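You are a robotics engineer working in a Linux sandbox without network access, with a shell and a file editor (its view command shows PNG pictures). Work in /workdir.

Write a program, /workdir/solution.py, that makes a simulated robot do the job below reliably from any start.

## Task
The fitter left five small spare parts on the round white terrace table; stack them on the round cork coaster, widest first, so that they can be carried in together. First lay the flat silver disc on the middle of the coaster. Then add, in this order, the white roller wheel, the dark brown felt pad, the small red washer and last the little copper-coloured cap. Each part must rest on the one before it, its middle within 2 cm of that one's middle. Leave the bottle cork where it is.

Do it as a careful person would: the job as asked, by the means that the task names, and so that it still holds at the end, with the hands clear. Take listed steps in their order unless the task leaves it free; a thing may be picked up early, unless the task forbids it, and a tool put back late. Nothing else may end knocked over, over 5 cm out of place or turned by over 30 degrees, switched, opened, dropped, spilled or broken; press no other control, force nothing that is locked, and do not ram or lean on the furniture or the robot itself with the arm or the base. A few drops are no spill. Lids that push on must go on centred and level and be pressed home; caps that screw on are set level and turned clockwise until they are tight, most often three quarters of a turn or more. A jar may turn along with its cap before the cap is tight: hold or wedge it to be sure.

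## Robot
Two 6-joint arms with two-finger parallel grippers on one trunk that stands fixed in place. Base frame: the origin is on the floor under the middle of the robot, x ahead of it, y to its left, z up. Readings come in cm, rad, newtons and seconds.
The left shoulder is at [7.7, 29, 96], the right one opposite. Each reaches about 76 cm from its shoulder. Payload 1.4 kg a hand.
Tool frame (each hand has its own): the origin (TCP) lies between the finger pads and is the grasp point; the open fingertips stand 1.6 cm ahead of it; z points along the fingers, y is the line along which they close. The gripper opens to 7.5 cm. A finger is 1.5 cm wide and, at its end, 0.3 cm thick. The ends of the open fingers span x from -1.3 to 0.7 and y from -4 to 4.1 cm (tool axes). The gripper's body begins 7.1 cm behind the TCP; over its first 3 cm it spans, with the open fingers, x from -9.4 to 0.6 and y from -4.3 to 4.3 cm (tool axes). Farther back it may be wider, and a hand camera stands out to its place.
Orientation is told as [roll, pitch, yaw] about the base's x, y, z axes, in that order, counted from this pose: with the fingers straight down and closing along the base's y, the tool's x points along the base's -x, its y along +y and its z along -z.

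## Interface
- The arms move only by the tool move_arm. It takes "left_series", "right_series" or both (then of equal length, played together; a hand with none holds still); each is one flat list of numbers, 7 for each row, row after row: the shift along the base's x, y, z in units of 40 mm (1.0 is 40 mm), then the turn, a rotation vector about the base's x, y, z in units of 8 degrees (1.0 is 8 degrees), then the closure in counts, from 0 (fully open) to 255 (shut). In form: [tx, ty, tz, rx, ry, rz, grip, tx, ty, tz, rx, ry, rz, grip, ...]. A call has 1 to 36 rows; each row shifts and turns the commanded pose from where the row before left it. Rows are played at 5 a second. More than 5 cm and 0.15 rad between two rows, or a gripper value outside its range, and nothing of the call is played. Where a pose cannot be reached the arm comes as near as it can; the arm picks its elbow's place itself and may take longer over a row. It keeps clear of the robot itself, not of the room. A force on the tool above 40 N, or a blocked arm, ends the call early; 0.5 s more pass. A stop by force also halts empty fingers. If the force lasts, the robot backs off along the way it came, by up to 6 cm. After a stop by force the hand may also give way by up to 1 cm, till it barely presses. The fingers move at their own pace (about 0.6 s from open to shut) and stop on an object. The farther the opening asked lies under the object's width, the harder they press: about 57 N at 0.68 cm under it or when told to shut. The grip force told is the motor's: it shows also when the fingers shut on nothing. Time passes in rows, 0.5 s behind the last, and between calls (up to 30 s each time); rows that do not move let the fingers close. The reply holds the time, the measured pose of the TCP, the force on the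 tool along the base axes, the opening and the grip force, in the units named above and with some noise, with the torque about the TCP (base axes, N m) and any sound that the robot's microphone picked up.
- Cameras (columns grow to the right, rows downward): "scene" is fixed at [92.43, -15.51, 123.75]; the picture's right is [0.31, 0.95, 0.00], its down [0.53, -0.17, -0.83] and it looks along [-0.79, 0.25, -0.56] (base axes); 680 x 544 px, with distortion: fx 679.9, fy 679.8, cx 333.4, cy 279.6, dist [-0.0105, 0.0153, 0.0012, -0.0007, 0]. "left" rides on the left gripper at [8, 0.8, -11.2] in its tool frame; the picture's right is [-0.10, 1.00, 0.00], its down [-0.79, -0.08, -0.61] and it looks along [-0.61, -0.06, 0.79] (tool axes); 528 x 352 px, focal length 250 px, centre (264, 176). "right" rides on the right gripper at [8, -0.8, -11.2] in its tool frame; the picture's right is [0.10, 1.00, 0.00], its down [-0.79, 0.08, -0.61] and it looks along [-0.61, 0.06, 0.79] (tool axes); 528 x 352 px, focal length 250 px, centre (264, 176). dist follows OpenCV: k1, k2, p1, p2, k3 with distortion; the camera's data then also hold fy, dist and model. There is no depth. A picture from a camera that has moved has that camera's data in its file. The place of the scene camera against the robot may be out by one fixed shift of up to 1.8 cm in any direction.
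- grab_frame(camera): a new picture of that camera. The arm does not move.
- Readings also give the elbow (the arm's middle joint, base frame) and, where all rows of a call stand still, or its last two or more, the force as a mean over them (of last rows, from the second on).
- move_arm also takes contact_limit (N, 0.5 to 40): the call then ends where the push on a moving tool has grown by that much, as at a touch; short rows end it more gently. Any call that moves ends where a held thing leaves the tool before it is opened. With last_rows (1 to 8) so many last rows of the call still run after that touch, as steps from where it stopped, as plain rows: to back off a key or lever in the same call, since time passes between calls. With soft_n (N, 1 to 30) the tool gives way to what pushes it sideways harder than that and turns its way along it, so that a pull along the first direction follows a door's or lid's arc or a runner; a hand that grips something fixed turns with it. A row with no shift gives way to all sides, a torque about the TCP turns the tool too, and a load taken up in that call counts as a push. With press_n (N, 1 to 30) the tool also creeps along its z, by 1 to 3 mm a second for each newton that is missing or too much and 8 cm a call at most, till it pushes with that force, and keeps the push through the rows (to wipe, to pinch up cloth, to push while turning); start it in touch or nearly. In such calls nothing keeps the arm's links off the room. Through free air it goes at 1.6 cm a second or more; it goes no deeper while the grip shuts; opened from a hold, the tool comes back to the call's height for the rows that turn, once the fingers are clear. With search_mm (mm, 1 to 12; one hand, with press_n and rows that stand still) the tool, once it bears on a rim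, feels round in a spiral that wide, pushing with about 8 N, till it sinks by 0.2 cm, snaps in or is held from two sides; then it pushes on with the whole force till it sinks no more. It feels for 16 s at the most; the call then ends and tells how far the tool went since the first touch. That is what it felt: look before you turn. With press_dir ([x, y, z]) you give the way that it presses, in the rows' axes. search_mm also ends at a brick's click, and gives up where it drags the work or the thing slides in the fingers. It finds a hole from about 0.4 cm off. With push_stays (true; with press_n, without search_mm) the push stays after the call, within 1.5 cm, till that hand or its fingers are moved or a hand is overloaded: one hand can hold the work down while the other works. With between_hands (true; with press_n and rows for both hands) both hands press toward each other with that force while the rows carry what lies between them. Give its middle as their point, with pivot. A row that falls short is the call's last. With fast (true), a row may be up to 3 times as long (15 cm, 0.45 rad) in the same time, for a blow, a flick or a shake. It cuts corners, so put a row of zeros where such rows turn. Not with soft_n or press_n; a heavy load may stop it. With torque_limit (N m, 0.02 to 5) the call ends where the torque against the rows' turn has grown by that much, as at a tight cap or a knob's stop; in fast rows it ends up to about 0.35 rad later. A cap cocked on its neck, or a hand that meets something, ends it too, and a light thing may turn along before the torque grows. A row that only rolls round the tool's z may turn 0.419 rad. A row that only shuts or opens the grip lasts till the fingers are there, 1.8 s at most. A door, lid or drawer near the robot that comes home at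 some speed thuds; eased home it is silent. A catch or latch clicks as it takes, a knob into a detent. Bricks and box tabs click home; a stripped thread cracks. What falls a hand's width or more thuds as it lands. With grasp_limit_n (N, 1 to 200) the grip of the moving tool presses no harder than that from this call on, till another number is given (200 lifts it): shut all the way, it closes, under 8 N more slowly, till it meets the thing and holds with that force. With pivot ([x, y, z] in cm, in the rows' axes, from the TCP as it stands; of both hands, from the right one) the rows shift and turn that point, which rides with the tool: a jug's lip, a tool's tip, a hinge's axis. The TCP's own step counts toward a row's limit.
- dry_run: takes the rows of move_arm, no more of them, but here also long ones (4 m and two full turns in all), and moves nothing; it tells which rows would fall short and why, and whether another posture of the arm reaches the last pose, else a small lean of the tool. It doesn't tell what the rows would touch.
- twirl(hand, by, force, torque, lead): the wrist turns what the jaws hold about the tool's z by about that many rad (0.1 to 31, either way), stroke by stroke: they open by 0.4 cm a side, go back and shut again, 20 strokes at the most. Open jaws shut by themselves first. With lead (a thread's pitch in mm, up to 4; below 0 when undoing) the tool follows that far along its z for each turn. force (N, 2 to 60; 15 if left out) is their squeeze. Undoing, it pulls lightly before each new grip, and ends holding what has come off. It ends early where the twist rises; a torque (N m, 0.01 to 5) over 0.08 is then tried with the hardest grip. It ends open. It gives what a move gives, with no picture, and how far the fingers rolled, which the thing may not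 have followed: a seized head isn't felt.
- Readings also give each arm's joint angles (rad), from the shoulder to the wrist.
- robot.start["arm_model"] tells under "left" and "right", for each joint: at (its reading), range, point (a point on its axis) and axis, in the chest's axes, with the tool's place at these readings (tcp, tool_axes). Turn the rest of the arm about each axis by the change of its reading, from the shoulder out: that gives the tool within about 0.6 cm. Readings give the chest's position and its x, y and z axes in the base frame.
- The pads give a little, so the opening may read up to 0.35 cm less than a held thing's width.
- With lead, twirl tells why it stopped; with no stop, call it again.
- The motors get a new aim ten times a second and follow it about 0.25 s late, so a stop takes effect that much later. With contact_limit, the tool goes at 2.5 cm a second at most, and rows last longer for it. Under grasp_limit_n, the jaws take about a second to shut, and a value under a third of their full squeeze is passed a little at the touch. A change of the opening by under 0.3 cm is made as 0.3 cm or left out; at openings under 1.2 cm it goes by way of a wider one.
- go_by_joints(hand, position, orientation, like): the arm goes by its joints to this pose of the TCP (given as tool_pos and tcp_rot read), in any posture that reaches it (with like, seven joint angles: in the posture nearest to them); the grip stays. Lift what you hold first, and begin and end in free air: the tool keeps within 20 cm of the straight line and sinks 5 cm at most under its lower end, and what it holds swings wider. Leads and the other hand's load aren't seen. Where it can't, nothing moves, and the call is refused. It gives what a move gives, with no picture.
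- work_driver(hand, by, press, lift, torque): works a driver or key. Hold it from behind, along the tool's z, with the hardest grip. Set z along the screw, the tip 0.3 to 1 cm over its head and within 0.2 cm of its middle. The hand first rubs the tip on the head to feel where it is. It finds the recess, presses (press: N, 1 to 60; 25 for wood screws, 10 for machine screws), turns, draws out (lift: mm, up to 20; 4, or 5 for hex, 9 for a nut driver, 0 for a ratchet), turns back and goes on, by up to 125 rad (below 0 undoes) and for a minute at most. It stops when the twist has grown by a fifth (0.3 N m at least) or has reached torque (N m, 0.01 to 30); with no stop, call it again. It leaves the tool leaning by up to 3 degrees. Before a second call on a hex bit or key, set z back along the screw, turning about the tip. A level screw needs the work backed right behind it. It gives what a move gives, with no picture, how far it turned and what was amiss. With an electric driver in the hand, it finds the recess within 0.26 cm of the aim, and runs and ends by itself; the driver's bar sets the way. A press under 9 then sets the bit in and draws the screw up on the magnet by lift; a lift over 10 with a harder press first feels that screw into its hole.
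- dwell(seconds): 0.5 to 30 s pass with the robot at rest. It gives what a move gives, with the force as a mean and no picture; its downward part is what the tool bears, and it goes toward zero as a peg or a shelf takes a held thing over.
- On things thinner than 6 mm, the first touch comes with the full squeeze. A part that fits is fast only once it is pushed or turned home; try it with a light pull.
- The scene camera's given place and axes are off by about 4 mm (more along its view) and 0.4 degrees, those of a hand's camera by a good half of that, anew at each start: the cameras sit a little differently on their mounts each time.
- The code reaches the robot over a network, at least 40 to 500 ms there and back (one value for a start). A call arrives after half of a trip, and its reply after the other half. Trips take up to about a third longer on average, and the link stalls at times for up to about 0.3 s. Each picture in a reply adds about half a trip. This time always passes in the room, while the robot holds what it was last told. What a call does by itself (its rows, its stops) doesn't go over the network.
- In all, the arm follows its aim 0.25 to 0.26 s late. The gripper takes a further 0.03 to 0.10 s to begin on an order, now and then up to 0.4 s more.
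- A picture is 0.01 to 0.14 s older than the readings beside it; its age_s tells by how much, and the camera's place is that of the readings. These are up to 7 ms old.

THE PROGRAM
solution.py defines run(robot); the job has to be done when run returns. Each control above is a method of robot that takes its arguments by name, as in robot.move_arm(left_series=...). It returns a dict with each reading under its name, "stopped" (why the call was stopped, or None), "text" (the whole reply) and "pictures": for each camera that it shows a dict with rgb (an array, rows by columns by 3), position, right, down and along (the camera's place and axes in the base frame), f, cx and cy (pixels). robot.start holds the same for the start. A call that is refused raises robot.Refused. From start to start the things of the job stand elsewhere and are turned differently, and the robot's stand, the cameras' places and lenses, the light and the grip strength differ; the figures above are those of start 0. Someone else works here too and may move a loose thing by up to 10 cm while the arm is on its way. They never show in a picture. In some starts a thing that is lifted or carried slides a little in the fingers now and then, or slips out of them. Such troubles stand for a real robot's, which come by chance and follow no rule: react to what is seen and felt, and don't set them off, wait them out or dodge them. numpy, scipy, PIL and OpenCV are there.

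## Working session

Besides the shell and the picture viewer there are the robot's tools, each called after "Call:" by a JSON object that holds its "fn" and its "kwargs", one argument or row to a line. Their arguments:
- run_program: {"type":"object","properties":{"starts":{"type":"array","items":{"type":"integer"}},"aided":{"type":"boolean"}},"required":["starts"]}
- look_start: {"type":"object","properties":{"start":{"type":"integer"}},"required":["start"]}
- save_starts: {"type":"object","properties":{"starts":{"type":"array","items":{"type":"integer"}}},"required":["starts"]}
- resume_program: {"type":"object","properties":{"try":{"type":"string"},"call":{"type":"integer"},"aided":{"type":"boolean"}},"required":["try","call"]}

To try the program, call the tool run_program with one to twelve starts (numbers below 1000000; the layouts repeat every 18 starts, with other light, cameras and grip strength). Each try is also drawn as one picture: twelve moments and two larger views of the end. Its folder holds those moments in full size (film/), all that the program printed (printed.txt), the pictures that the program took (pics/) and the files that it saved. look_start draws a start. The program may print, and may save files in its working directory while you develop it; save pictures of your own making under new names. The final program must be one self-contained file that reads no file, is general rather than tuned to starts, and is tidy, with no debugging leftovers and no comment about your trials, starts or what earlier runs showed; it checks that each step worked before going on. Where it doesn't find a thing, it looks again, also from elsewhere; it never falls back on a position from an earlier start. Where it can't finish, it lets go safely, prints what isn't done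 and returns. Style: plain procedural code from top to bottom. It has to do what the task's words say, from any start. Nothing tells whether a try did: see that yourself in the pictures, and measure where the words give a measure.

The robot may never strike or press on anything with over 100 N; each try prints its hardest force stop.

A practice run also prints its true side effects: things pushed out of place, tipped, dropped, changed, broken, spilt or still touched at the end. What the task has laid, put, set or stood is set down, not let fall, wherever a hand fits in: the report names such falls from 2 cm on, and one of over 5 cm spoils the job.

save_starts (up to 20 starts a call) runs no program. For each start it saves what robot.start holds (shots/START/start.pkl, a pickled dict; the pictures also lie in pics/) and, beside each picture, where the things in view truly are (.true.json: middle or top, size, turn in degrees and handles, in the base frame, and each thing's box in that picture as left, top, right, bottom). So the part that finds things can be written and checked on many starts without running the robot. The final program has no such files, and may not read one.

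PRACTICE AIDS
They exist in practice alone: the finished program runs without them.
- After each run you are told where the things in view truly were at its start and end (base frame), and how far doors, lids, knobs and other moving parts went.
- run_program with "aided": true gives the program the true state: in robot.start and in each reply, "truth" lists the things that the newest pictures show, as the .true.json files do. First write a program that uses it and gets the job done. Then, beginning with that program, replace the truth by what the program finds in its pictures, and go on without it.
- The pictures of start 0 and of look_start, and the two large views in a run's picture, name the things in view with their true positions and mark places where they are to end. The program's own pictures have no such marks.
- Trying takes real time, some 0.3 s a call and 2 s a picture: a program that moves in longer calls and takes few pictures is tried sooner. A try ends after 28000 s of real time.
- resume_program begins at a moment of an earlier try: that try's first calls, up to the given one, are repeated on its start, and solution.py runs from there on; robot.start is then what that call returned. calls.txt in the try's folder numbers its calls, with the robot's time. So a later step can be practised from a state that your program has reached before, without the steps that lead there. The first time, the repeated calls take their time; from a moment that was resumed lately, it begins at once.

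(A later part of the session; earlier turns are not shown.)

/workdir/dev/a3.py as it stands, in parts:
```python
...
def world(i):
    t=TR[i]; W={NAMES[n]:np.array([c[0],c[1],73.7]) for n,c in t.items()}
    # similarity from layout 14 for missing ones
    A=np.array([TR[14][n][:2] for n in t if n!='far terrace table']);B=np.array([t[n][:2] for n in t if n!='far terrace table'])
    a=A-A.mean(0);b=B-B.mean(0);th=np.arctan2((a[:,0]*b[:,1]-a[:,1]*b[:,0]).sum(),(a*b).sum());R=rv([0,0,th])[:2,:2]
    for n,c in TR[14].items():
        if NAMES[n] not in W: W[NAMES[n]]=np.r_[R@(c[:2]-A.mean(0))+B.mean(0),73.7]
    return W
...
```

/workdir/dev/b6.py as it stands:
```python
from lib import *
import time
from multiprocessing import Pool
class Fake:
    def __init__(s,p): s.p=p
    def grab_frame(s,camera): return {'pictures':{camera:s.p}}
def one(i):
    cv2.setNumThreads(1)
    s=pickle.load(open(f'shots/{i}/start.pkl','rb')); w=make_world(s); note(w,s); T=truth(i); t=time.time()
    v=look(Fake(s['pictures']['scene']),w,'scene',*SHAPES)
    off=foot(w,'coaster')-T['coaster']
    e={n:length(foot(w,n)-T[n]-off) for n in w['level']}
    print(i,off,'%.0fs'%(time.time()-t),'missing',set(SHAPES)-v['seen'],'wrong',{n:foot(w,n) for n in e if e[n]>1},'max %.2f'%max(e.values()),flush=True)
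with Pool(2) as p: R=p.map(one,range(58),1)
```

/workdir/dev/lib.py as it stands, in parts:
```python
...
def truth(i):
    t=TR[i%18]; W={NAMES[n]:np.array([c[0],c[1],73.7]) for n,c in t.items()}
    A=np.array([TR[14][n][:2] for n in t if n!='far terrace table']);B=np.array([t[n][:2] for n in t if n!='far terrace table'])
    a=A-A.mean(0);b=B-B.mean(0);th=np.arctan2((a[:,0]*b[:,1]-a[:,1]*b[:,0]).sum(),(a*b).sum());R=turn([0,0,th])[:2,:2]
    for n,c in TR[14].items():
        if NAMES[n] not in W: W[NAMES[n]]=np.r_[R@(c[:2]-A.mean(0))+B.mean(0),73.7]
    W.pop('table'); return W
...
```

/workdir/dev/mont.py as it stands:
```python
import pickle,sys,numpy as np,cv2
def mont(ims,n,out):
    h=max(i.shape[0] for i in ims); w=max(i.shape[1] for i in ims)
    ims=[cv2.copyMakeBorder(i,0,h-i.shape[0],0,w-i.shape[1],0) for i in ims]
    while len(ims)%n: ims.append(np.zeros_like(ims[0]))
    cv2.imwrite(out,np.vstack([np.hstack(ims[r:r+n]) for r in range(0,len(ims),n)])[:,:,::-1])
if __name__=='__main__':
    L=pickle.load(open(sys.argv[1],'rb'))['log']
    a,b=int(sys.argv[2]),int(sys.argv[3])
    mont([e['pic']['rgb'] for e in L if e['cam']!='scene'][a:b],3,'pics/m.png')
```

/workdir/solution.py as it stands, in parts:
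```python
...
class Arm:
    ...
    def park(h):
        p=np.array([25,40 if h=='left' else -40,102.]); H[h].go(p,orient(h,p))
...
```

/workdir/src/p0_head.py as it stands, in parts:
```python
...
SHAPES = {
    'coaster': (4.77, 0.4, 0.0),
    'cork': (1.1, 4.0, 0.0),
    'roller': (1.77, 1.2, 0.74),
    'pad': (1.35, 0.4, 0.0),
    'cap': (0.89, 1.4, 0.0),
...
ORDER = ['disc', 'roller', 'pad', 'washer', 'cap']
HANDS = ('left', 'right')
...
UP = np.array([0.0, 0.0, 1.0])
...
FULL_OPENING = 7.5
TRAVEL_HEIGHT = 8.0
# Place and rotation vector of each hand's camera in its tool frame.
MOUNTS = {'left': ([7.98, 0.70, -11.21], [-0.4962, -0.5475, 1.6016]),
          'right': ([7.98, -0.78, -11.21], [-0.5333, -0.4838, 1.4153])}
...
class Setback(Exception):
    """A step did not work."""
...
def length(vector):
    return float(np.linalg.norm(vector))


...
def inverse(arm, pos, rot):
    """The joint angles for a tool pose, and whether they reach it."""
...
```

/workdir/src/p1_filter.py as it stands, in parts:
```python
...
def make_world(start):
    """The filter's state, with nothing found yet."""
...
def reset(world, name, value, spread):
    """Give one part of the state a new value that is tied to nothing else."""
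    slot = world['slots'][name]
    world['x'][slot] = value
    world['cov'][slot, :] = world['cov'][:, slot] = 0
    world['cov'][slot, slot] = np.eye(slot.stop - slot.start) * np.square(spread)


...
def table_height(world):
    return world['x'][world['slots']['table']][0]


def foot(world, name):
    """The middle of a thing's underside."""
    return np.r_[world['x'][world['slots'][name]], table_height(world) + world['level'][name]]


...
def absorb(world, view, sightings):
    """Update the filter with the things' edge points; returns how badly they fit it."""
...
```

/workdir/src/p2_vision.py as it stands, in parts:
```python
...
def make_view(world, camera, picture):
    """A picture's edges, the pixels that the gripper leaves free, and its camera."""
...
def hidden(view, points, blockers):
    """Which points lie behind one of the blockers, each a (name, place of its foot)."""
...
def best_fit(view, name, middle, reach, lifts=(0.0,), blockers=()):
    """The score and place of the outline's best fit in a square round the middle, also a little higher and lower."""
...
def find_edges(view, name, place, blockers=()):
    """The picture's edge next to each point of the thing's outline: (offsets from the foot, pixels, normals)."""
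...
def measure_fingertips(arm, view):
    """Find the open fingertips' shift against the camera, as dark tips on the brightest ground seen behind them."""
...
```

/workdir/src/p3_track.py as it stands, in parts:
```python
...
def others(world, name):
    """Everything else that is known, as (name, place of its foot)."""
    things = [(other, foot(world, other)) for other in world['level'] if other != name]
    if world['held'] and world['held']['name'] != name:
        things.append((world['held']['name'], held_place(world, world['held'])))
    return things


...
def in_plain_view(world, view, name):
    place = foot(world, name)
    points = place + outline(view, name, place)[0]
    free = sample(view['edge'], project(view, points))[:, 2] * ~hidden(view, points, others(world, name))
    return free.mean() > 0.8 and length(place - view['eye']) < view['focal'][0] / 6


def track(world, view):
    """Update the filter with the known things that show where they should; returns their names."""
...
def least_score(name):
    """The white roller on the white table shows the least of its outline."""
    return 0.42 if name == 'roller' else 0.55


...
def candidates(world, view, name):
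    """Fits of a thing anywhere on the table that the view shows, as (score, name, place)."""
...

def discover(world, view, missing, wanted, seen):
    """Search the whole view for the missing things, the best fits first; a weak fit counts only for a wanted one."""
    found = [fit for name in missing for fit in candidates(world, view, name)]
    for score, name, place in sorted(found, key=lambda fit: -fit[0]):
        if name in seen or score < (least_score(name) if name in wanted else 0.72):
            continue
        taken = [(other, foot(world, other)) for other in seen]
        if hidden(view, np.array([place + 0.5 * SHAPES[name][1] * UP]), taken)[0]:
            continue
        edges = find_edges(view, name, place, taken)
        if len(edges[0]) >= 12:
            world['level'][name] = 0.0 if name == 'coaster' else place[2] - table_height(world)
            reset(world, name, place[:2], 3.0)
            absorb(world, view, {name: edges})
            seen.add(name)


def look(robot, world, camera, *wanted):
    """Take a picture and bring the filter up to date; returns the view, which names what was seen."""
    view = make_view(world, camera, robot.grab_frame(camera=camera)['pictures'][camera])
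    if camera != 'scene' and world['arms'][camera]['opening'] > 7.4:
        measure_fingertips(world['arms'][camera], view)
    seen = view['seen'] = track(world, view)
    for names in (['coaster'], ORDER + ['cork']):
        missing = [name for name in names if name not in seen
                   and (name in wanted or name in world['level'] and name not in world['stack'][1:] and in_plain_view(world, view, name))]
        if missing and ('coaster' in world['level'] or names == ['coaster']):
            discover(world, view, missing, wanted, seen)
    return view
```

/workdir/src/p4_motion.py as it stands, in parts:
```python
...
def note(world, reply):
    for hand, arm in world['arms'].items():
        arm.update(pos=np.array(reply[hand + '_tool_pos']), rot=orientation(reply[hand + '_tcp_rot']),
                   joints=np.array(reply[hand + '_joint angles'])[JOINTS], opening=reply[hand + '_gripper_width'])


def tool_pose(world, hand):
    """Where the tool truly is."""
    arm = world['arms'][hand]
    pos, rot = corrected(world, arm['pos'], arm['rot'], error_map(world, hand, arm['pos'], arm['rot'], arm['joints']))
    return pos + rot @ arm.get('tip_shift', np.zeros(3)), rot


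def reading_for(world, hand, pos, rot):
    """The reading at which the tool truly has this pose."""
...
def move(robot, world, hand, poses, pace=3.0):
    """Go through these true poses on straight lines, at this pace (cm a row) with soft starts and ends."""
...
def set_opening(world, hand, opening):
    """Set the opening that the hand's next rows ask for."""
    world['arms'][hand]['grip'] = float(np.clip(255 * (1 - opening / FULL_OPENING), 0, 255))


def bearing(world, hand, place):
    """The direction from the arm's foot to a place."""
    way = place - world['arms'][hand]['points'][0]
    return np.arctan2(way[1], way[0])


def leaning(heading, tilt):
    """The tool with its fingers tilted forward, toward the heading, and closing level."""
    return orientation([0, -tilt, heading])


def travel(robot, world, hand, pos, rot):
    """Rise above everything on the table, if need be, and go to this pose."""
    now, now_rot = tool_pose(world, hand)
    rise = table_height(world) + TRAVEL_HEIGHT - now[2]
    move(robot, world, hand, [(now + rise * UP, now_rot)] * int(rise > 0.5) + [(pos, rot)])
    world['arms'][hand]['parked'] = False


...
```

```bash
cd /workdir; python3 - <<'E'
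p='src/p3_track.py'; s=open(p).read()
a=s.index("def discover("); b=s.index("def look(")
s=s[:a]+'''def overlaps(world, view, name, place, other):
    """Whether a fit at this place covers, in the picture, another thing that it does not lie on."""
    base = foot(world, other)
    if base[2] + SHAPES[other][1] < place[2] + 0.1 or other == 'coaster':
        return False
    return (hidden(view, np.array([place + 0.5 * SHAPES[name][1] * UP]), [(other, base)])[0]
            or hidden(view, np.array([base + 0.5 * SHAPES[other][1] * UP]), [(name, place)])[0])


def discover(world, view, missing, wanted):
    """Search the whole view for the missing things, the best fits first; a weak fit counts only for a wanted one."""
    found = sorted((fit for name in missing for fit in candidates(world, view, name)), key=lambda fit: -fit[0])
    sightings = {}
    for score, name, place in found:
        if name in view['seen'] or score < (least_score(name) if name in wanted else 0.72):
            continue
        edges = find_edges(view, name, place, [(other, foot(world, other)) for other in view['seen']])
        if len(edges[0]) >= 12 and not any(overlaps(world, view, name, place, other) for other in view['seen']):
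            world['level'][name] = 0.0 if name == 'coaster' else place[2] - table_height(world)
            reset(world, name, place[:2], 5.0)
            view['seen'].add(name)
            sightings[name] = edges
    absorb(world, view, sightings)


def look(robot, world, camera, *wanted):
    """Take a picture and bring the filter up to date; returns the view, which names what was seen."""
    view = make_view(world, camera, robot.grab_frame(camera=camera)['pictures'][camera])
    if camera != 'scene' and world['arms'][camera]['opening'] > FULL_OPENING - 0.1:
        measure_fingertips(world['arms'][camera], view)
    view['seen'] = track(world, view)
    held = world['held'] and world['held']['name']
    missing = [name for name in SHAPES if name not in [*view['seen'], *world['stack'][1:], held]
               and (name in wanted or name not in world['level'] or in_plain_view(world, view, name))]
    if 'coaster' in missing:
        missing.remove('coaster')
        discover(world, view, ['coaster'], wanted)
    if 'coaster' in world['level']:
        discover(world, view, missing, wanted)
    return view
'''
open(p,'w').write(s)
E
sed -i "s/'scene',\*SHAPES/'scene','coaster',*ORDER/" dev/b6.py
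export OMP_NUM_THREADS=1 OPENBLAS_NUM_THREADS=1; python3 dev/b6.py | sort -n | grep -v "missing set() wrong {} max 0.[0-4]"
```

```text
4 [-0.08 -0.21 -1.12] 13s missing {'cork'} wrong {} max 0.29
13 [-0.17 -0.12  0.16] 8s missing {'cork'} wrong {} max 0.14
18 [0.37 0.41 0.02] 9s missing {'cork'} wrong {} max 0.21
27 [-0.19  1.1  -0.34] 12s missing {'cork'} wrong {} max 0.18
28 [ 0.5   1.05 -0.29] 15s missing {'cork'} wrong {} max 0.11
33 [ 0.29  0.29 -0.04] 13s missing {'cork'} wrong {} max 0.14
35 [-1.23  0.27 -0.84] 10s missing {'cork'} wrong {} max 0.13
38 [-0.03 -0.78 -0.77] 15s missing {'cork'} wrong {} max 0.13
42 [-0.42 -0.52 -0.68] 16s missing {'cork'} wrong {} max 0.15
43 [-0.01  0.34 -0.3 ] 10s missing {'cork'} wrong {} max 0.20
44 [ 0.52 -0.38 -1.14] 10s missing {'cork'} wrong {} max 0.17
45 [-0.08  1.36 -0.47] 14s missing {'cork'} wrong {} max 0.12
47 [-1.46  0.34 -1.18] 10s missing {'cork'} wrong {} max 0.14
50 [-0.63  0.63 -0.21] 17s missing {'cork'} wrong {} max 0.15
54 [ 0.46  0.64 -1.78] 10s missing {'cork'} wrong {} max 0.29
57 [-0.07  0.7  -0.71] 11s missing {'cork'} wrong {} max 0.17
```

```bash
cd /workdir; cat > src/p5_job.py <<'E'


# ---------------------------------------------------------------- planning a grasp

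def top_of(world, name):
    return foot(world, name) + SHAPES[name][1] * UP


def held_place(world, grasp):
    """Where the foot of the grasped part is, or would be, with the hand as it stands."""
    pos, rot = tool_pose(world, grasp['hand'])
    return pos + rot @ grasp['point']


def pose_at(grasp, place, heading):
    """The tool's pose that has the grasped part's foot at this place."""
    rot = leaning(heading, grasp['tilt'])
    return place - rot @ grasp['point'], rot


def grasp_point(name, tilt):
    """A part's foot in the tool frame: thin parts lie level with the fingertips, and all on the fingers' middle line."""
    height = SHAPES[name][1]
    under_tips = 0.3 if height > 1 else 0.0
    ahead = 0.33 * np.cos(tilt) + (0.7 * (height - under_tips) - 0.33 * np.sin(tilt)) * np.tan(0.3 - tilt)
    return np.array([0.65, 0, 1.6]) + leaning(0, tilt).T @ [ahead, 0, -under_tips]


def clearance(world, name, pos, rot, opening):
    """The least gap between the fingers or the hand's camera and the things that stand higher than the part's foot."""
    finger = np.array([[0.5, 0.1, 1.3], [0, 0.1, 1.3], [-1.3, 0.2, -0.3], [0.5, 0.6, -0.3], [-2.8, 0.4, -2.3], [0.5, 1.1, -2.3]])
    finger[:, 1] += opening / 2
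    points = pos + np.vstack([finger, finger * [1, -1, 1], [8.6, 0, -12]]) @ rot.T
    radii = np.r_[[0.3] * 12, 2.3]
    gaps = [5.0]
    for other, base in others(world, name):
        radius, height, _ = SHAPES[other]
        if base[2] + height > foot(world, name)[2] + 0.1:
            beside = np.linalg.norm((points - base)[:, :2], axis=1) - radius
            gaps.append(np.min(np.maximum(beside, points[:, 2] - base[2] - height) - radii))
    return min(gaps)


def strain(world, hand, pos, rot):
    """A cost for a tool pose that grows as the elbow straightens."""
    joints, reached = inverse(world['arms'][hand], *reading_for(world, hand, pos, rot))
    return 0.5 * max(0.0, 1.1 - joints[2]) if reached else np.inf


def choose_grasp(world, name):
    """The hand, heading and tilt that reach both the part and the stack, as upright and as clear of other things as may be."""
    place, goal = foot(world, name), top_of(world, world['stack'][-1])
    options = []
    for hand in HANDS:
        for swing in np.radians([0, 15, -15, 30, -30, 45, -45, 60, -60, 80, -80]):
            for tilt in np.radians(np.arange(0, 52, 3)):
                grasp = {'name': name, 'hand': hand, 'tilt': tilt, 'heading': bearing(world, hand, place) + swing,
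                         'point': grasp_point(name, tilt), 'opening': 2 * SHAPES[name][0] + 1.7}
                gap = clearance(world, name, *pose_at(grasp, place, grasp['heading']), grasp['opening'])
                options.append((tilt ** 2 + 0.2 * swing ** 2 + max(0.0, 0.8 - gap) + 0.02 * world['arms'][hand]['parked'], grasp))
    best, least = None, np.inf
    at_goal = {}
    for cost, grasp in sorted(options, key=lambda option: option[0]):
        hand, tilt = grasp['hand'], grasp['tilt']
        if (hand, tilt) not in at_goal and cost < least:
            at_goal[hand, tilt] = strain(world, hand, *pose_at(grasp, goal, bearing(world, hand, goal)))
        if cost < least and cost + at_goal[hand, tilt] < least:
            cost += max(at_goal[hand, tilt], strain(world, hand, *pose_at(grasp, place, grasp['heading'])))
            if cost < least:
                best, least = grasp, cost
    if best is None:
        raise Setback(f'the {name} is out of reach')
    return best


# ---------------------------------------------------------------- the steps of the job

def look_from_above(robot, world, hand, spot, *wanted):
    """Look at the table from a hand's width and more over a spot, with the other arm out of the way."""
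    park(robot, world, HANDS[hand == 'left'])
    heading = bearing(world, hand, spot)
    away = np.clip(length((spot - world['arms'][hand]['points'][0])[:2]) - 6, 25, 44)
    pos = np.r_[world['arms'][hand]['points'][0][:2] + away * np.array([np.cos(heading), np.sin(heading)]), table_height(world) + 16]
    travel(robot, world, hand, pos, leaning(heading, 0.1))
    return look(robot, world, hand, *wanted)['seen']


def find(robot, world, name):
    """Look for a thing with the scene camera, and then with the hands from one viewpoint after another."""
    wanted = ['coaster', name]
    if name in look(robot, world, 'scene', *wanted)['seen']:
        return
    for hand in HANDS:
        park(robot, world, hand)
    if name in look(robot, world, 'scene', *wanted)['seen']:
        return
    for hand, side in (('right', -1), ('left', 1)):
        for x, y in ((42, 5), (55, 15), (42, 28), (28, 15)):
            if name in look_from_above(robot, world, hand, np.array([x, side * y, 0.0]), *wanted):
                return
    world['empty'].clear()
    raise Setback(f'the {name} is not to be seen')


def forget(world, name):
    world['level'].pop(name, None)


def check_place(robot, world, hand, name):
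    """Look at a part close up; it has to be about where it was thought to be."""
    expected = foot(world, name)
    if name not in look(robot, world, hand, name)['seen']:
        world['empty'].append((name, expected))
        forget(world, name)
        raise Setback(f'the {name} is not where it was')
    if length(foot(world, name) - expected) > 1.5:
        raise Setback(f'the {name} has been moved')


def lower(robot, world, grasp, place, heading, gaps):
    """Bring the grasp's point down to these heights over a place, mending the aim at each; ends where something stops it."""
    for gap in gaps:
        move(robot, world, grasp['hand'], [pose_at(grasp, place + gap * UP, heading)], pace=1.0)


def grasp_miss(world, grasp, place):
    """How far a place lies ahead of the grasp's point, to its side and above it, and how far the fingers are off level."""
    across = tool_pose(world, grasp['hand'])[1][:, 1]
    miss = place - held_place(world, grasp)
    return miss @ np.cross(across, UP), miss @ across, miss[2], across[2]


def pick(robot, world, name):
    grasp = choose_grasp(world, name)
    while 'tip_shift' not in world['arms'][grasp['hand']]:
        look_from_above(robot, world, grasp['hand'], foot(world, 'coaster'))
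        look_from_above(robot, world, grasp['hand'], foot(world, name), name)
        grasp = choose_grasp(world, name)
    hand, heading = grasp['hand'], grasp['heading']
    arm = world['arms'][hand]
    park(robot, world, HANDS[hand == 'left'])
    set_opening(world, hand, FULL_OPENING)
    travel(robot, world, hand, *pose_at(grasp, foot(world, name) + 6 * UP, heading))
    check_place(robot, world, hand, name)
    set_opening(world, hand, grasp['opening'])
    lower(robot, world, grasp, foot(world, name), heading, [2.0])
    check_place(robot, world, hand, name)
    thin = SHAPES[name][1] < 1
    lower(robot, world, grasp, foot(world, name), heading, [1.2, 0.6])
    check_place(robot, world, hand, name)
    lower(robot, world, grasp, foot(world, name), heading, [0.2, -0.15, -0.15] if thin else [0.25, 0.0])
    check_place(robot, world, hand, name)
    set_opening(world, hand, 0)
    grasp['point'] = grasp['point'] + tool_pose(world, hand)[1].T @ (foot(world, name) - held_place(world, grasp)) * [1, 0, 1]
    play(robot, world, hand, [np.zeros(6)] * 5, grasp_limit_n=GRIP_FORCE)
    if abs(arm['opening'] - 2 * SHAPES[name][0]) > 0.45:
        raise Setback(f'the fingers missed the {name}')
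    grasp['origin'] = foot(world, name)
    world['held'] = grasp
    forget(world, name)
    move(robot, world, hand, [pose_at(grasp, grasp['origin'] + 2.5 * UP, heading)], pace=1.0)
    check_hold(robot, world, grasp)


def check_hold(robot, world, grasp, *wanted):
    """Look at the held part and note how it has slid in the fingers; returns what else was seen."""
    view = look(robot, world, grasp['hand'], *wanted)
    expected = held_place(world, grasp)
    score, place = best_fit(view, grasp['name'], expected, 0.9)
    if score > 0.4:
        sight = (expected - view['eye']) / length(expected - view['eye'])
        slide = place - expected - sight * (sight @ (place - expected))
        grasp['point'] = grasp['point'] + tool_pose(world, grasp['hand'])[1].T @ slide
    return view['seen']


def put_on_stack(robot, world, grasp):
    name, hand, below = grasp['name'], grasp['hand'], world['stack'][-1]
    arm = world['arms'][hand]
    heading = bearing(world, hand, foot(world, below))
    start = held_place(world, grasp)
    start[2] = max(start[2], top_of(world, below)[2] + 1.0)
    move(robot, world, hand, [pose_at(grasp, start, grasp['heading']), pose_at(grasp, top_of(world, below) + 2.0 * UP, heading)], pace=2.0)
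    check_hold(robot, world, grasp, 'coaster')
    lower(robot, world, grasp, top_of(world, below), heading, [1.2, 0.7])
    check_hold(robot, world, grasp, 'coaster')
    lower(robot, world, grasp, top_of(world, below), heading, [0.35, 0.1])
    check_hold(robot, world, grasp, 'coaster')
    place = held_place(world, grasp)
    set_opening(world, hand, arm['opening'] + 1.0)
    play(robot, world, hand, [np.zeros(6)] * 2)
    world['held'] = None
    world['level'][name] = top_of(world, below)[2] - table_height(world)
    reset(world, name, place[:2], 0.3)
    move(robot, world, hand, [pose_at(grasp, place + 4.0 * UP, heading)], pace=1.0)
    check_place(robot, world, hand, name)
    world['stack'].append(name)


def run(robot):
    world = make_world(robot.start)
    note(world, robot.start)
    for hand in HANDS:
        park(robot, world, hand)
    look(robot, world, 'scene', 'coaster', *ORDER)
    for _ in range(12):
        if len(world['stack']) > len(ORDER):
            break
        name = ORDER[len(world['stack']) - 1]
        try:
            for thing in ('coaster', name):
                if thing not in world['level']:
                    find(robot, world, thing)
            pick(robot, world, name)
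            put_on_stack(robot, world, world['held'])
        except Setback as setback:
            print(setback)
            if world['held']:
                set_opening(world, world['held']['hand'], 7.5)
            world['held'] = None
    for hand in HANDS:
        park(robot, world, hand)
E
python3 - <<'E'
p='/workdir/src/p0_head.py'; s=open(p).read()
s=s.replace("TRAVEL_HEIGHT = 8.0\n","TRAVEL_HEIGHT = 8.0\nGRIP_FORCE = 12\n")
open(p,'w').write(s)
E
cat > dev/wrap.py <<'E'


# ======== DEV RECORDER ========
import pickle as _pk, time as _tm
_LOG = []
_W = {}
_NAMES = {'shower screen': 'disc', 'cork coaster': 'coaster', 'door roller': 'roller', 'felt pad': 'pad', 'tap washer': 'washer', 'pipe cap': 'cap', 'cork': 'cork'}
np.set_printoptions(precision=2, suppress=True, linewidth=220)


class _Rec:
    def __init__(s, robot):
        s.robot, s.start, s.Refused, s.n, s.t = robot, robot.start, robot.Refused, 0, 0

    def __getattr__(s, name):
        f = getattr(s.robot, name)

        def call(**k):
            r = f(**k)
            s.n += 1
            s.t = r.get('time', s.t)
            _LOG.append((name, k, r))
            if r.get('stopped'):
                print('   STOP', r['stopped'])
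            return r
        return call


def _state(world, hand):
    pos, rot = tool_pose(world, hand)
    tip = pos + rot @ [0.65, 0, 1.6]
    arm = world['arms'][hand]
    r = [x[2] for x in _LOG if x[0] == 'move_arm'][-1]
    return 'tip %s h %.2f roll %.1f tilt %.1f | read z %.2f w %.2f F %s g %.0f' % (tip[:2], tip[2] - table_height(world), np.degrees(rot[2, 1]), np.degrees(-rot[2, 0]), arm['pos'][2], arm['opening'], np.round(r[hand + '_ft_force']), r[hand + '_gripper_force'])


_play = play
def play(robot, world, hand, steps, **o):
    p0 = world['arms'][hand]['pos'].copy()
    try:
        _play(robot, world, hand, steps, **o)
    finally:
        g = _W.get('grasp'); txt = ''
        if g and g['hand'] == hand:
            tgt = top_of(world, world['stack'][-1]) if world['held'] else foot(world, g['name'])
            m = np.array(grasp_miss(world, g, tgt))
            if np.abs(m).max() < 8: txt = ' miss %s' % m[:3]
        print('#%d %.0fs %s cmd %s got %s %s%s' % (robot.n, robot.t, hand[0], np.sum(steps, 0)[:3], world['arms'][hand]['pos'] - p0, _state(world, hand), txt))


_look = look
def look(robot, world, camera, *wanted):
    t = _tm.process_time()
    v = _look(robot, world, camera, *wanted)
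    txt = ' '.join('%s%s %.2f' % ('' if n in v['seen'] else '-', n, best_fit(v, n, foot(world, n), 0.1, (0.,), others(world, n))[0]) for n in world['level'] if n in v['seen'] or in_plain_view(world, v, n))
    g = _W.get('grasp')
    if g and g['hand'] == camera:
        tgt = top_of(world, world['stack'][-1]) if world['held'] else foot(world, g['name'])
        txt += ' | h %.2f roll %.1f miss %s' % ((tool_pose(world, camera)[0] + tool_pose(world, camera)[1] @ [0.65, 0, 1.6])[2] - table_height(world), np.degrees(tool_pose(world, camera)[1][2, 1]), np.array(grasp_miss(world, g, tgt))[:3])
        if world['held']:
            e = held_place(world, g); sc, pl = best_fit(v, g['name'], e, 0.9)
            txt += ' held %.2f %s' % (sc, pl - e)
    print('#%d   look %s z %.2f %s (%.1fs)' % (robot.n, camera, table_height(world), txt, _tm.process_time() - t))
    places = {n: foot(world, n) for n in world['level']}
    if world['held']: places[world['held']['name']] = held_place(world, world['held'])
    im = v['rgb'].copy()
    _LOG.append(('view', {'camera': camera, 'n': robot.n, 'eye': v['eye'], 'axes': v['axes'], 'focal': v['focal'], 'centre': v['centre'], 'places': places, 'seen': set(v['seen'])}, None))
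    return v


_choose = choose_grasp
def choose_grasp(world, name):
    t = _tm.process_time()
    g = _W['grasp'] = _choose(world, name)
    print('== %s: %s tilt %.0f swing %.0f at %s level %.2f tip_shift %s (%.1fs)' % (name, g['hand'], np.degrees(g['tilt']), np.degrees(g['heading'] - bearing(world, g['hand'], foot(world, name))), foot(world, name), world['level'][name], world['arms'][g['hand']].get('tip_shift'), _tm.process_time() - t))
    return g


_run = run
def run(robot):
    try:
        _run(_Rec(robot))
    finally:
        _pk.dump({'start': robot.start, 'log': _LOG}, open('log.pkl', 'wb'))
E
cat > dev/build.sh <<'E'
#!/bin/sh
cd /workdir
if [ "$1" = final ]; then cat src/p*.py > solution.py; else cat src/p*.py dev/wrap.py > solution.py; fi
python3 -c "exec(compile(open('solution.py').read(),'solution.py','exec'))" && wc -l solution.py
E
chmod +x dev/build.sh; dev/build.sh
cat > dev/b7.py <<'E'
from lib import *
import time
for i in range(18):
    s=pickle.load(open(f'shots/{i}/start.pkl','rb')); w=make_world(s); note(w,s); T=truth(i); t=time.time(); reset(w,'table',73.7,1)
    for n in T: w['level'][n]=0; reset(w,n,T[n][:2],1)
    txt=''
    for n in ORDER:
        g=choose_grasp(w,n); h=g['hand']; P=pose_at(g,foot(w,n),g['heading']); j=inverse(w['arms'][h],*P)[0]
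        txt+=' %s %s t%.0f s%.0f e%.2f c%.1f|'%(n,h[0],np.degrees(g['tilt']),np.degrees(g['heading']-bearing(w,h,foot(w,n))),j[2],clearance(w,n,*P,g['opening']))
        w['level'][n]=top_of(w,w['stack'][-1])[2]-73.7; reset(w,n,T['coaster'][:2],1); w['stack'].append(n)
    print(i,T['coaster'][:2],txt,'%.1fs'%(time.time()-t))
print(w['arms']['left']['range'],w['arms']['left']['at'])
E
python3 dev/b7.py
```

```text
936 solution.py
0 [45.   1.9]  disc l t9 s0 e1.54 c5.0| roller r t15 s0 e1.84 c5.0| pad l t9 s0 e2.02 c5.0| washer l t9 s0 e1.39 c5.0| cap r t27 s0 e1.00 c3.1| 2.3s
1 [ 37. -15.]  disc r t0 s0 e1.17 c5.0| roller r t0 s0 e2.07 c5.0| pad r t0 s0 e1.77 c5.0| washer r t0 s0 e2.41 c5.0| cap r t0 s0 e1.16 c4.8| 0.5s
2 [43.8 -5.8]  disc l t18 s0 e1.66 c5.0| roller r t3 s0 e1.78 c5.0| pad r t6 s0 e1.08 c5.0| washer r t3 s0 e2.01 c5.0| cap r t18 s0 e1.07 c3.5| 1.3s
3 [43.6  4.1]  disc l t6 s0 e1.69 c5.0| roller r t15 s0 e1.78 c5.0| pad l t6 s0 e2.10 c5.0| washer l t6 s0 e1.36 c5.0| cap l t27 s0 e1.08 c3.7| 2.1s
4 [40.8  1. ]  disc l t3 s0 e1.71 c5.0| roller r t6 s0 e1.77 c5.0| pad l t3 s0 e2.08 c5.0| washer l t3 s0 e1.18 c5.0| cap r t21 s0 e1.05 c3.3| 1.6s
5 [47.7 -0.4]  disc l t18 s0 e1.68 c5.0| roller r t15 s0 e1.69 c5.0| pad l t18 s0 e2.08 c5.0| washer r t15 s0 e1.96 c5.0| cap r t33 s0 e1.05 c3.0| 2.8s
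6 [42.1  8.5]  disc l t0 s0 e1.64 c5.0| roller l t12 s0 e1.06 c5.0| pad l t0 s0 e2.12 c5.0| washer l t0 s0 e1.52 c5.0| cap l t21 s0 e1.14 c4.6| 1.2s
7 [45.7 -4.6]  disc l t18 s0 e1.71 c5.0| roller r t9 s0 e1.70 c5.0| pad r t9 s0 e1.21 c5.0| washer r t9 s0 e2.02 c5.0| cap r t24 s0 e1.01 c3.3| 2.1s
8 [45.2 -4. ]  disc l t18 s0 e1.77 c5.0| roller r t6 s0 e1.61 c5.0| pad r t9 s0 e1.23 c5.0| washer r t9 s0 e2.02 c5.0| cap r t24 s0 e1.01 c3.4| 2.0s
9 [43.  -5.7]  disc l t15 s0 e1.72 c5.0| roller r t0 s0 e1.65 c5.0| pad r t3 s0 e1.17 c5.0| washer r t3 s0 e2.04 c5.0| cap r t18 s0 e1.06 c3.5| 1.3s
10 [47.4  1.6]  disc l t15 s0 e1.56 c5.0| roller r t18 s0 e1.81 c5.0| pad l t15 s0 e2.04 c5.0| washer l t15 s0 e1.46 c5.0| cap r t33 s0 e1.07 c3.0| 2.6s
11 [49.7 -1.4]  disc l t21 s0 e1.55 c5.0| roller r t18 s0 e1.73 c5.0| pad r t21 s0 e1.09 c5.0| washer r t18 s0 e1.97 c5.0| cap r t33 s0 e0.97 c3.0| 2.8s
12 [47.1  0.7]  disc l t15 s0 e1.69 c5.0| roller r t15 s0 e1.65 c5.0| pad l t15 s0 e2.08 c5.0| washer l t15 s0 e1.26 c5.0| cap r t33 s0 e1.02 c3.0| 2.8s
13 [39.1 10. ]  disc l t0 s0 e1.84 c5.0| roller l t6 s0 e1.08 c5.0| pad l t0 s0 e2.28 c5.0| washer l t0 s0 e1.68 c5.0| cap l t12 s0 e1.08 c5.0| 0.7s
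14 [43.2 -0.2]  disc l t9 s0 e1.66 c5.0| roller r t9 s0 e1.80 c5.0| pad l t9 s0 e2.06 c5.0| washer r t9 s0 e2.00 c5.0| cap r t24 s0 e1.08 c3.2| 1.8s
15 [50.6 -6.3]  disc l t30 s0 e1.72 c4.4| roller r t15 s0 e1.60 c5.0| pad r t15 s0 e1.26 c5.0| washer r t15 s0 e1.98 c5.0| cap r t33 s0 e1.02 c3.1| 2.9s
16 [38.2 14.1]  disc l t0 s0 e1.97 c5.0| roller l t3 s0 e1.19 c5.0| pad l t0 s0 e2.39 c5.0| washer l t0 s0 e1.82 c5.0| cap l t6 s0 e1.10 c5.0| 0.5s
17 [45.7 -1.5]  disc l t15 s0 e1.73 c5.0| roller r t12 s0 e1.69 c5.0| pad r t12 s0 e1.16 c5.0| washer r t12 s0 e2.00 c5.0| cap r t30 s0 e1.11 c3.1| 2.4s
[[-2.58  3.02]
 [-1.54  2.06]
 [ 0.03  3.05]
 [-1.54  1.54]
 [ 0.03  3.11]
 [-2.06  2.06]] [0.56 0.29 1.52 1.33 1.57 0.55]
```

Call:
{"fn": "run_program", "kwargs": {
  "starts": [0,1]
}}

```text
start 0: the program ran to its end; ended at 231 s after 138 calls; force stops 0; side effects: none; picture: runs/007_start0/film.png
truly, at the start (base frame, cm): shower screen middle [46.2, 16.9, 73.9], turned 175.0 degrees; cork coaster middle [45.0, 1.9, 73.9], turned 175.0 degrees; door roller middle [41.9, -12.9, 74.3], turned 175.0 degrees; felt pad middle [36.0, 14.7, 73.9], turned 175.0 degrees; tap washer middle [33.4, -5.2, 73.9], turned 175.0 degrees; pipe cap middle [55.8, -1.9, 74.4], turned 175.0 degrees; far terrace table middle [58.0, 0.9, 36.6], turned 175.0 degrees; cork middle [61.0, 12.7, 75.7], turned 175.0 degrees
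truly, at the end (base frame, cm): shower screen middle [44.9, 2.0, 74.3], turned 156.0 degrees; cork coaster middle [45.1, 1.9, 73.9], turned 175.0 degrees; door roller middle [44.8, 2.2, 75.1], turned -164.0 degrees; felt pad middle [44.5, 2.4, 75.9], turned 167.0 degrees; tap washer middle [44.5, 2.4, 76.2], turned -168.0 degrees; pipe cap middle [44.5, 2.5, 77.1], turned -174.0 degrees
cap 0.84 roller 0.59 | h -0.05 roll -0.1 miss [ 0.13 -0.1   0.35] (0.1s)
#124 209s r cmd [0. 0. 0.] got [0.04 0.03 0.04] tip [55.46 -1.67] h -0.02 roll -0.3 tilt 28.8 | read z 75.60 w 1.79 F [-2.  0.  1.] g 14 miss [-0.05 -0.1  -0.04]
#125 211s r cmd [ 0.01 -0.11  2.46] got [-0.84 -0.52  0.83] tip [54.56 -2.2 ] h 0.81 roll 0.2 tilt 27.1 | read z 76.43 w 1.79 F [-0. -1. -2.] g 14
#126   look right z 73.53 coaster 0.75 cork 0.70 disc 0.92 roller 0.83 pad 0.67 | h 0.78 roll 0.2 miss [-6.51  9.21  1.98] held 0.81 [-0.06  0.1   0.  ] (0.1s)
#127 214s r cmd [-10.11   4.53   3.9 ] got [-9.57  4.49  4.3 ] tip [44.88  2.32] h 5.15 roll 0.3 tilt 28.7 | read z 80.71 w 1.79 F [ 4.  3. -1.] g 14 miss [-0.39  0.36 -2.41]
#128   look right z 73.59 coaster 0.96 disc 0.94 roller 0.80 pad 0.93 washer 0.81 | h 5.01 roll 0.3 miss [-0.36  0.67 -2.26] held 0.89 [-0.02 -0.02  0.  ] (0.1s)
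#129 216s r cmd [-0.71  0.31 -1.05] got [-0.67  0.55 -0.54] tip [44.34  2.61] h 4.47 roll -0.2 tilt 29.0 | read z 80.18 w 1.79 F [ 3.  2. -1.] g 14 miss [-0.21 -0.15 -1.71]
#130 218s r cmd [-0.04 -0.25 -1.01] got [ 0.15  0.   -0.17] tip [44.51  2.63] h 4.30 roll -0.1 tilt 29.6 | read z 80.01 w 1.79 F [1. 2. 2.] g 14 miss [-0.34 -0.06 -1.55]
#131   look right z 73.58 coaster 0.95 disc 0.95 roller 0.87 pad 0.86 washer 0.83 | h 4.33 roll -0.1 miss [-0.42 -0.14 -1.58] held 0.88 [-0.02 -0.02  0.  ] (0.1s)
#132 220s r cmd [-0.19 -0.36 -1.21] got [-0.34 -0.35 -1.28] tip [44.14  2.37] h 3.05 roll -0.1 tilt 28.5 | read z 78.71 w 1.79 F [-3. -2.  3.] g 14 miss [ 0.11 -0.1  -0.27]
#133 221s r cmd [ 0.15 -0.01 -0.18] got [ 0.18  0.04 -0.09] tip [44.33  2.42] h 2.96 roll 0.0 tilt 28.9 | read z 78.62 w 1.79 F [-2.  0.  2.] g 14 miss [-0.06 -0.01 -0.19]
#134   look right z 73.57 coaster 0.96 disc 0.93 roller 0.86 pad 0.94 | h 2.99 roll 0.0 miss [-0.03 -0.14 -0.22] held 0.86 [0. 0. 0.] (0.1s)
#135 223s r cmd [0. 0. 0.] got [ 0.02 -0.    0.  ] tip [44.25  2.5 ] h 3.00 roll 0.1 tilt 28.9 | read z 78.62 w 2.80 F [-1. -1.  2.] g 0 miss [-0.05 -0.12 -0.23]
#136 226s r cmd [-0.02  0.01  4.01] got [-0.47 -0.41  2.53] tip [43.73  2.04] h 5.51 roll 0.1 tilt 27.1 | read z 81.15 w 2.80 F [ 0. -0. -2.] g 0 miss [ 0.67  0.02 -2.74]
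#137   look right z 73.57 coaster 0.97 disc 0.93 roller 0.85 pad 0.90 washer 0.85 cap 0.85 | h 5.50 roll 0.1 miss [ 0.72 -0.03 -2.73] (0.1s)
#138 231s r cmd [-18.83 -42.16  21.22] got [-18.59 -41.7   21.99] tip [ 24.71 -39.26] h 27.59 roll 0.2 tilt 1.2 | read z 103.15 w 2.80 F [-2.  3. -3.] g 0

start 1: the program ran to its end; ended at 201 s after 131 calls; force stops 0; side effects: none; picture: runs/007_start1/film.png
truly, at the start (base frame, cm): shower screen middle [37.3, 0.0, 73.9], turned 179.0 degrees; cork coaster middle [37.0, -15.0, 73.9], turned 179.0 degrees; door roller middle [34.7, -30.0, 74.3], turned 179.0 degrees; felt pad middle [27.3, -2.8, 73.9], turned 179.0 degrees; tap washer middle [25.9, -22.8, 73.9], turned 179.0 degrees; pipe cap middle [48.0, -18.2, 74.4], turned 179.0 degrees; far terrace table middle [50.0, -15.3, 36.6], turned 179.0 degrees; cork middle [52.3, -3.3, 75.7], turned 179.0 degrees
truly, at the end (base frame, cm): shower screen middle [36.9, -15.2, 74.3], turned 161.0 degrees; cork coaster middle [37.0, -14.9, 73.9], turned 179.0 degrees; door roller middle [37.1, -15.1, 75.1], turned -156.0 degrees; felt pad middle [36.4, -15.3, 75.9], turned 157.0 degrees; tap washer middle [36.4, -15.2, 76.2], turned -171.0 degrees; pipe cap middle [36.8, -14.8, 77.1], turned -168.0 degrees
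6   look right z 73.67 coaster 0.58 cap 0.80 | h 0.28 roll 0.1 miss [0.07 0.06 0.02] (0.1s)
#117 177s r cmd [0. 0. 0.] got [-0.06  0.01 -0.11] tip [ 46.95 -18.45] h 0.17 roll 0.2 tilt -0.1 | read z 75.45 w 1.80 F [-4. -1.  2.] g 12 miss [0.06 0.04 0.11]
#118 179s r cmd [0.05 0.05 2.62] got [-0.55 -0.09  1.24] tip [ 46.35 -18.55] h 1.44 roll 0.2 tilt -1.8 | read z 76.69 w 1.80 F [ 2.  1. -3.] g 12
#119   look right z 73.69 coaster 0.71 cork 0.55 | h 1.37 roll 0.2 miss [-9.11  6.07  1.73] held 0.76 [0.16 0.08 0.  ] (0.1s)
#120 182s r cmd [-10.6    3.4    3.67] got [-10.14   3.3    4.2 ] tip [ 36.34 -15.5 ] h 5.53 roll 0.2 tilt 0.3 | read z 80.87 w 1.80 F [ 3.  1. -1.] g 13 miss [-0.37  0.27 -2.54]
#121   look right z 73.69 coaster 0.98 disc 0.92 roller 0.84 pad 0.97 washer 0.89 | h 5.64 roll -0.3 miss [-0.38  0.16 -2.65] held 0.74 [0.05 0.   0.  ] (0.1s)
#122 185s r cmd [-0.44 -0.03 -1.47] got [-0.2   0.1  -0.91] tip [ 36.12 -15.28] h 4.73 roll -0.2 tilt 1.1 | read z 79.98 w 1.80 F [-0. -0.  1.] g 13 miss [-0.3   0.01 -1.76]
#123 186s r cmd [-0.25 -0.12 -1.06] got [-0.34 -0.09 -0.98] tip [ 35.75 -15.38] h 3.77 roll -0.1 tilt -0.0 | read z 79.00 w 1.80 F [-3. -1.  1.] g 13 miss [ 0.07 -0.07 -0.78]
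#124   look right z 73.68 -coaster 0.97 disc 0.94 roller 0.81 pad 0.96 washer 0.91 | h 3.82 roll -0.1 miss [ 0.   -0.16 -0.83] held 0.72 [-0.68 -0.49  0.  ] (1.6s)
#125 190s r cmd [ 0.54  0.22 -0.1 ] got [ 0.43  0.21 -0.25] tip [ 36.18 -15.07] h 3.56 roll -0.1 tilt -0.1 | read z 78.76 w 1.80 F [-4. -2.  1.] g 13 miss [ 0.11 -0.03 -0.2 ]
#126 191s r cmd [ 0.11  0.01 -0.1 ] got [ 0.11  0.06 -0.08] tip [ 36.29 -15.01] h 3.48 roll -0.1 tilt -0.1 | read z 78.68 w 1.80 F [-4. -2.  1.] g 13 miss [-0.02 -0.04 -0.12]
#127   look right z 73.68 coaster 0.97 disc 0.94 roller 0.83 pad 0.96 washer 0.93 | h 3.46 roll -0.3 miss [-0.01  0.   -0.1 ] held 0.73 [0.63 0.45 0.  ] (0.1s)
#128 194s r cmd [0. 0. 0.] got [ 0.   -0.03  0.01] tip [ 36.3  -15.08] h 3.48 roll -0.3 tilt -0.2 | read z 78.69 w 2.80 F [ 0.  1. -0.] g 0 miss [-0.58 -0.08 -0.45]
#129 196s r cmd [0.02 0.02 4.  ] got [-0.23 -0.07  3.18] tip [ 36.03 -15.15] h 6.65 roll -0.1 tilt -0.8 | read z 81.87 w 2.80 F [-0. -0. -2.] g 0 miss [ 0.29 -0.02 -3.62]
#130   look right z 73.68 coaster 0.97 disc 0.94 roller 0.82 cap 0.75 | h 6.64 roll -0.0 miss [-0.29  0.14 -3.6 ] (0.2s)
#131 201s r cmd [-11.82 -25.39  20.22] got [-11.54 -25.11  20.63] tip [ 24.71 -39.42] h 27.13 roll 0.1 tilt 0.6 | read z 102.50 w 2.80 F [-0.  1. -2.] g 0
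```

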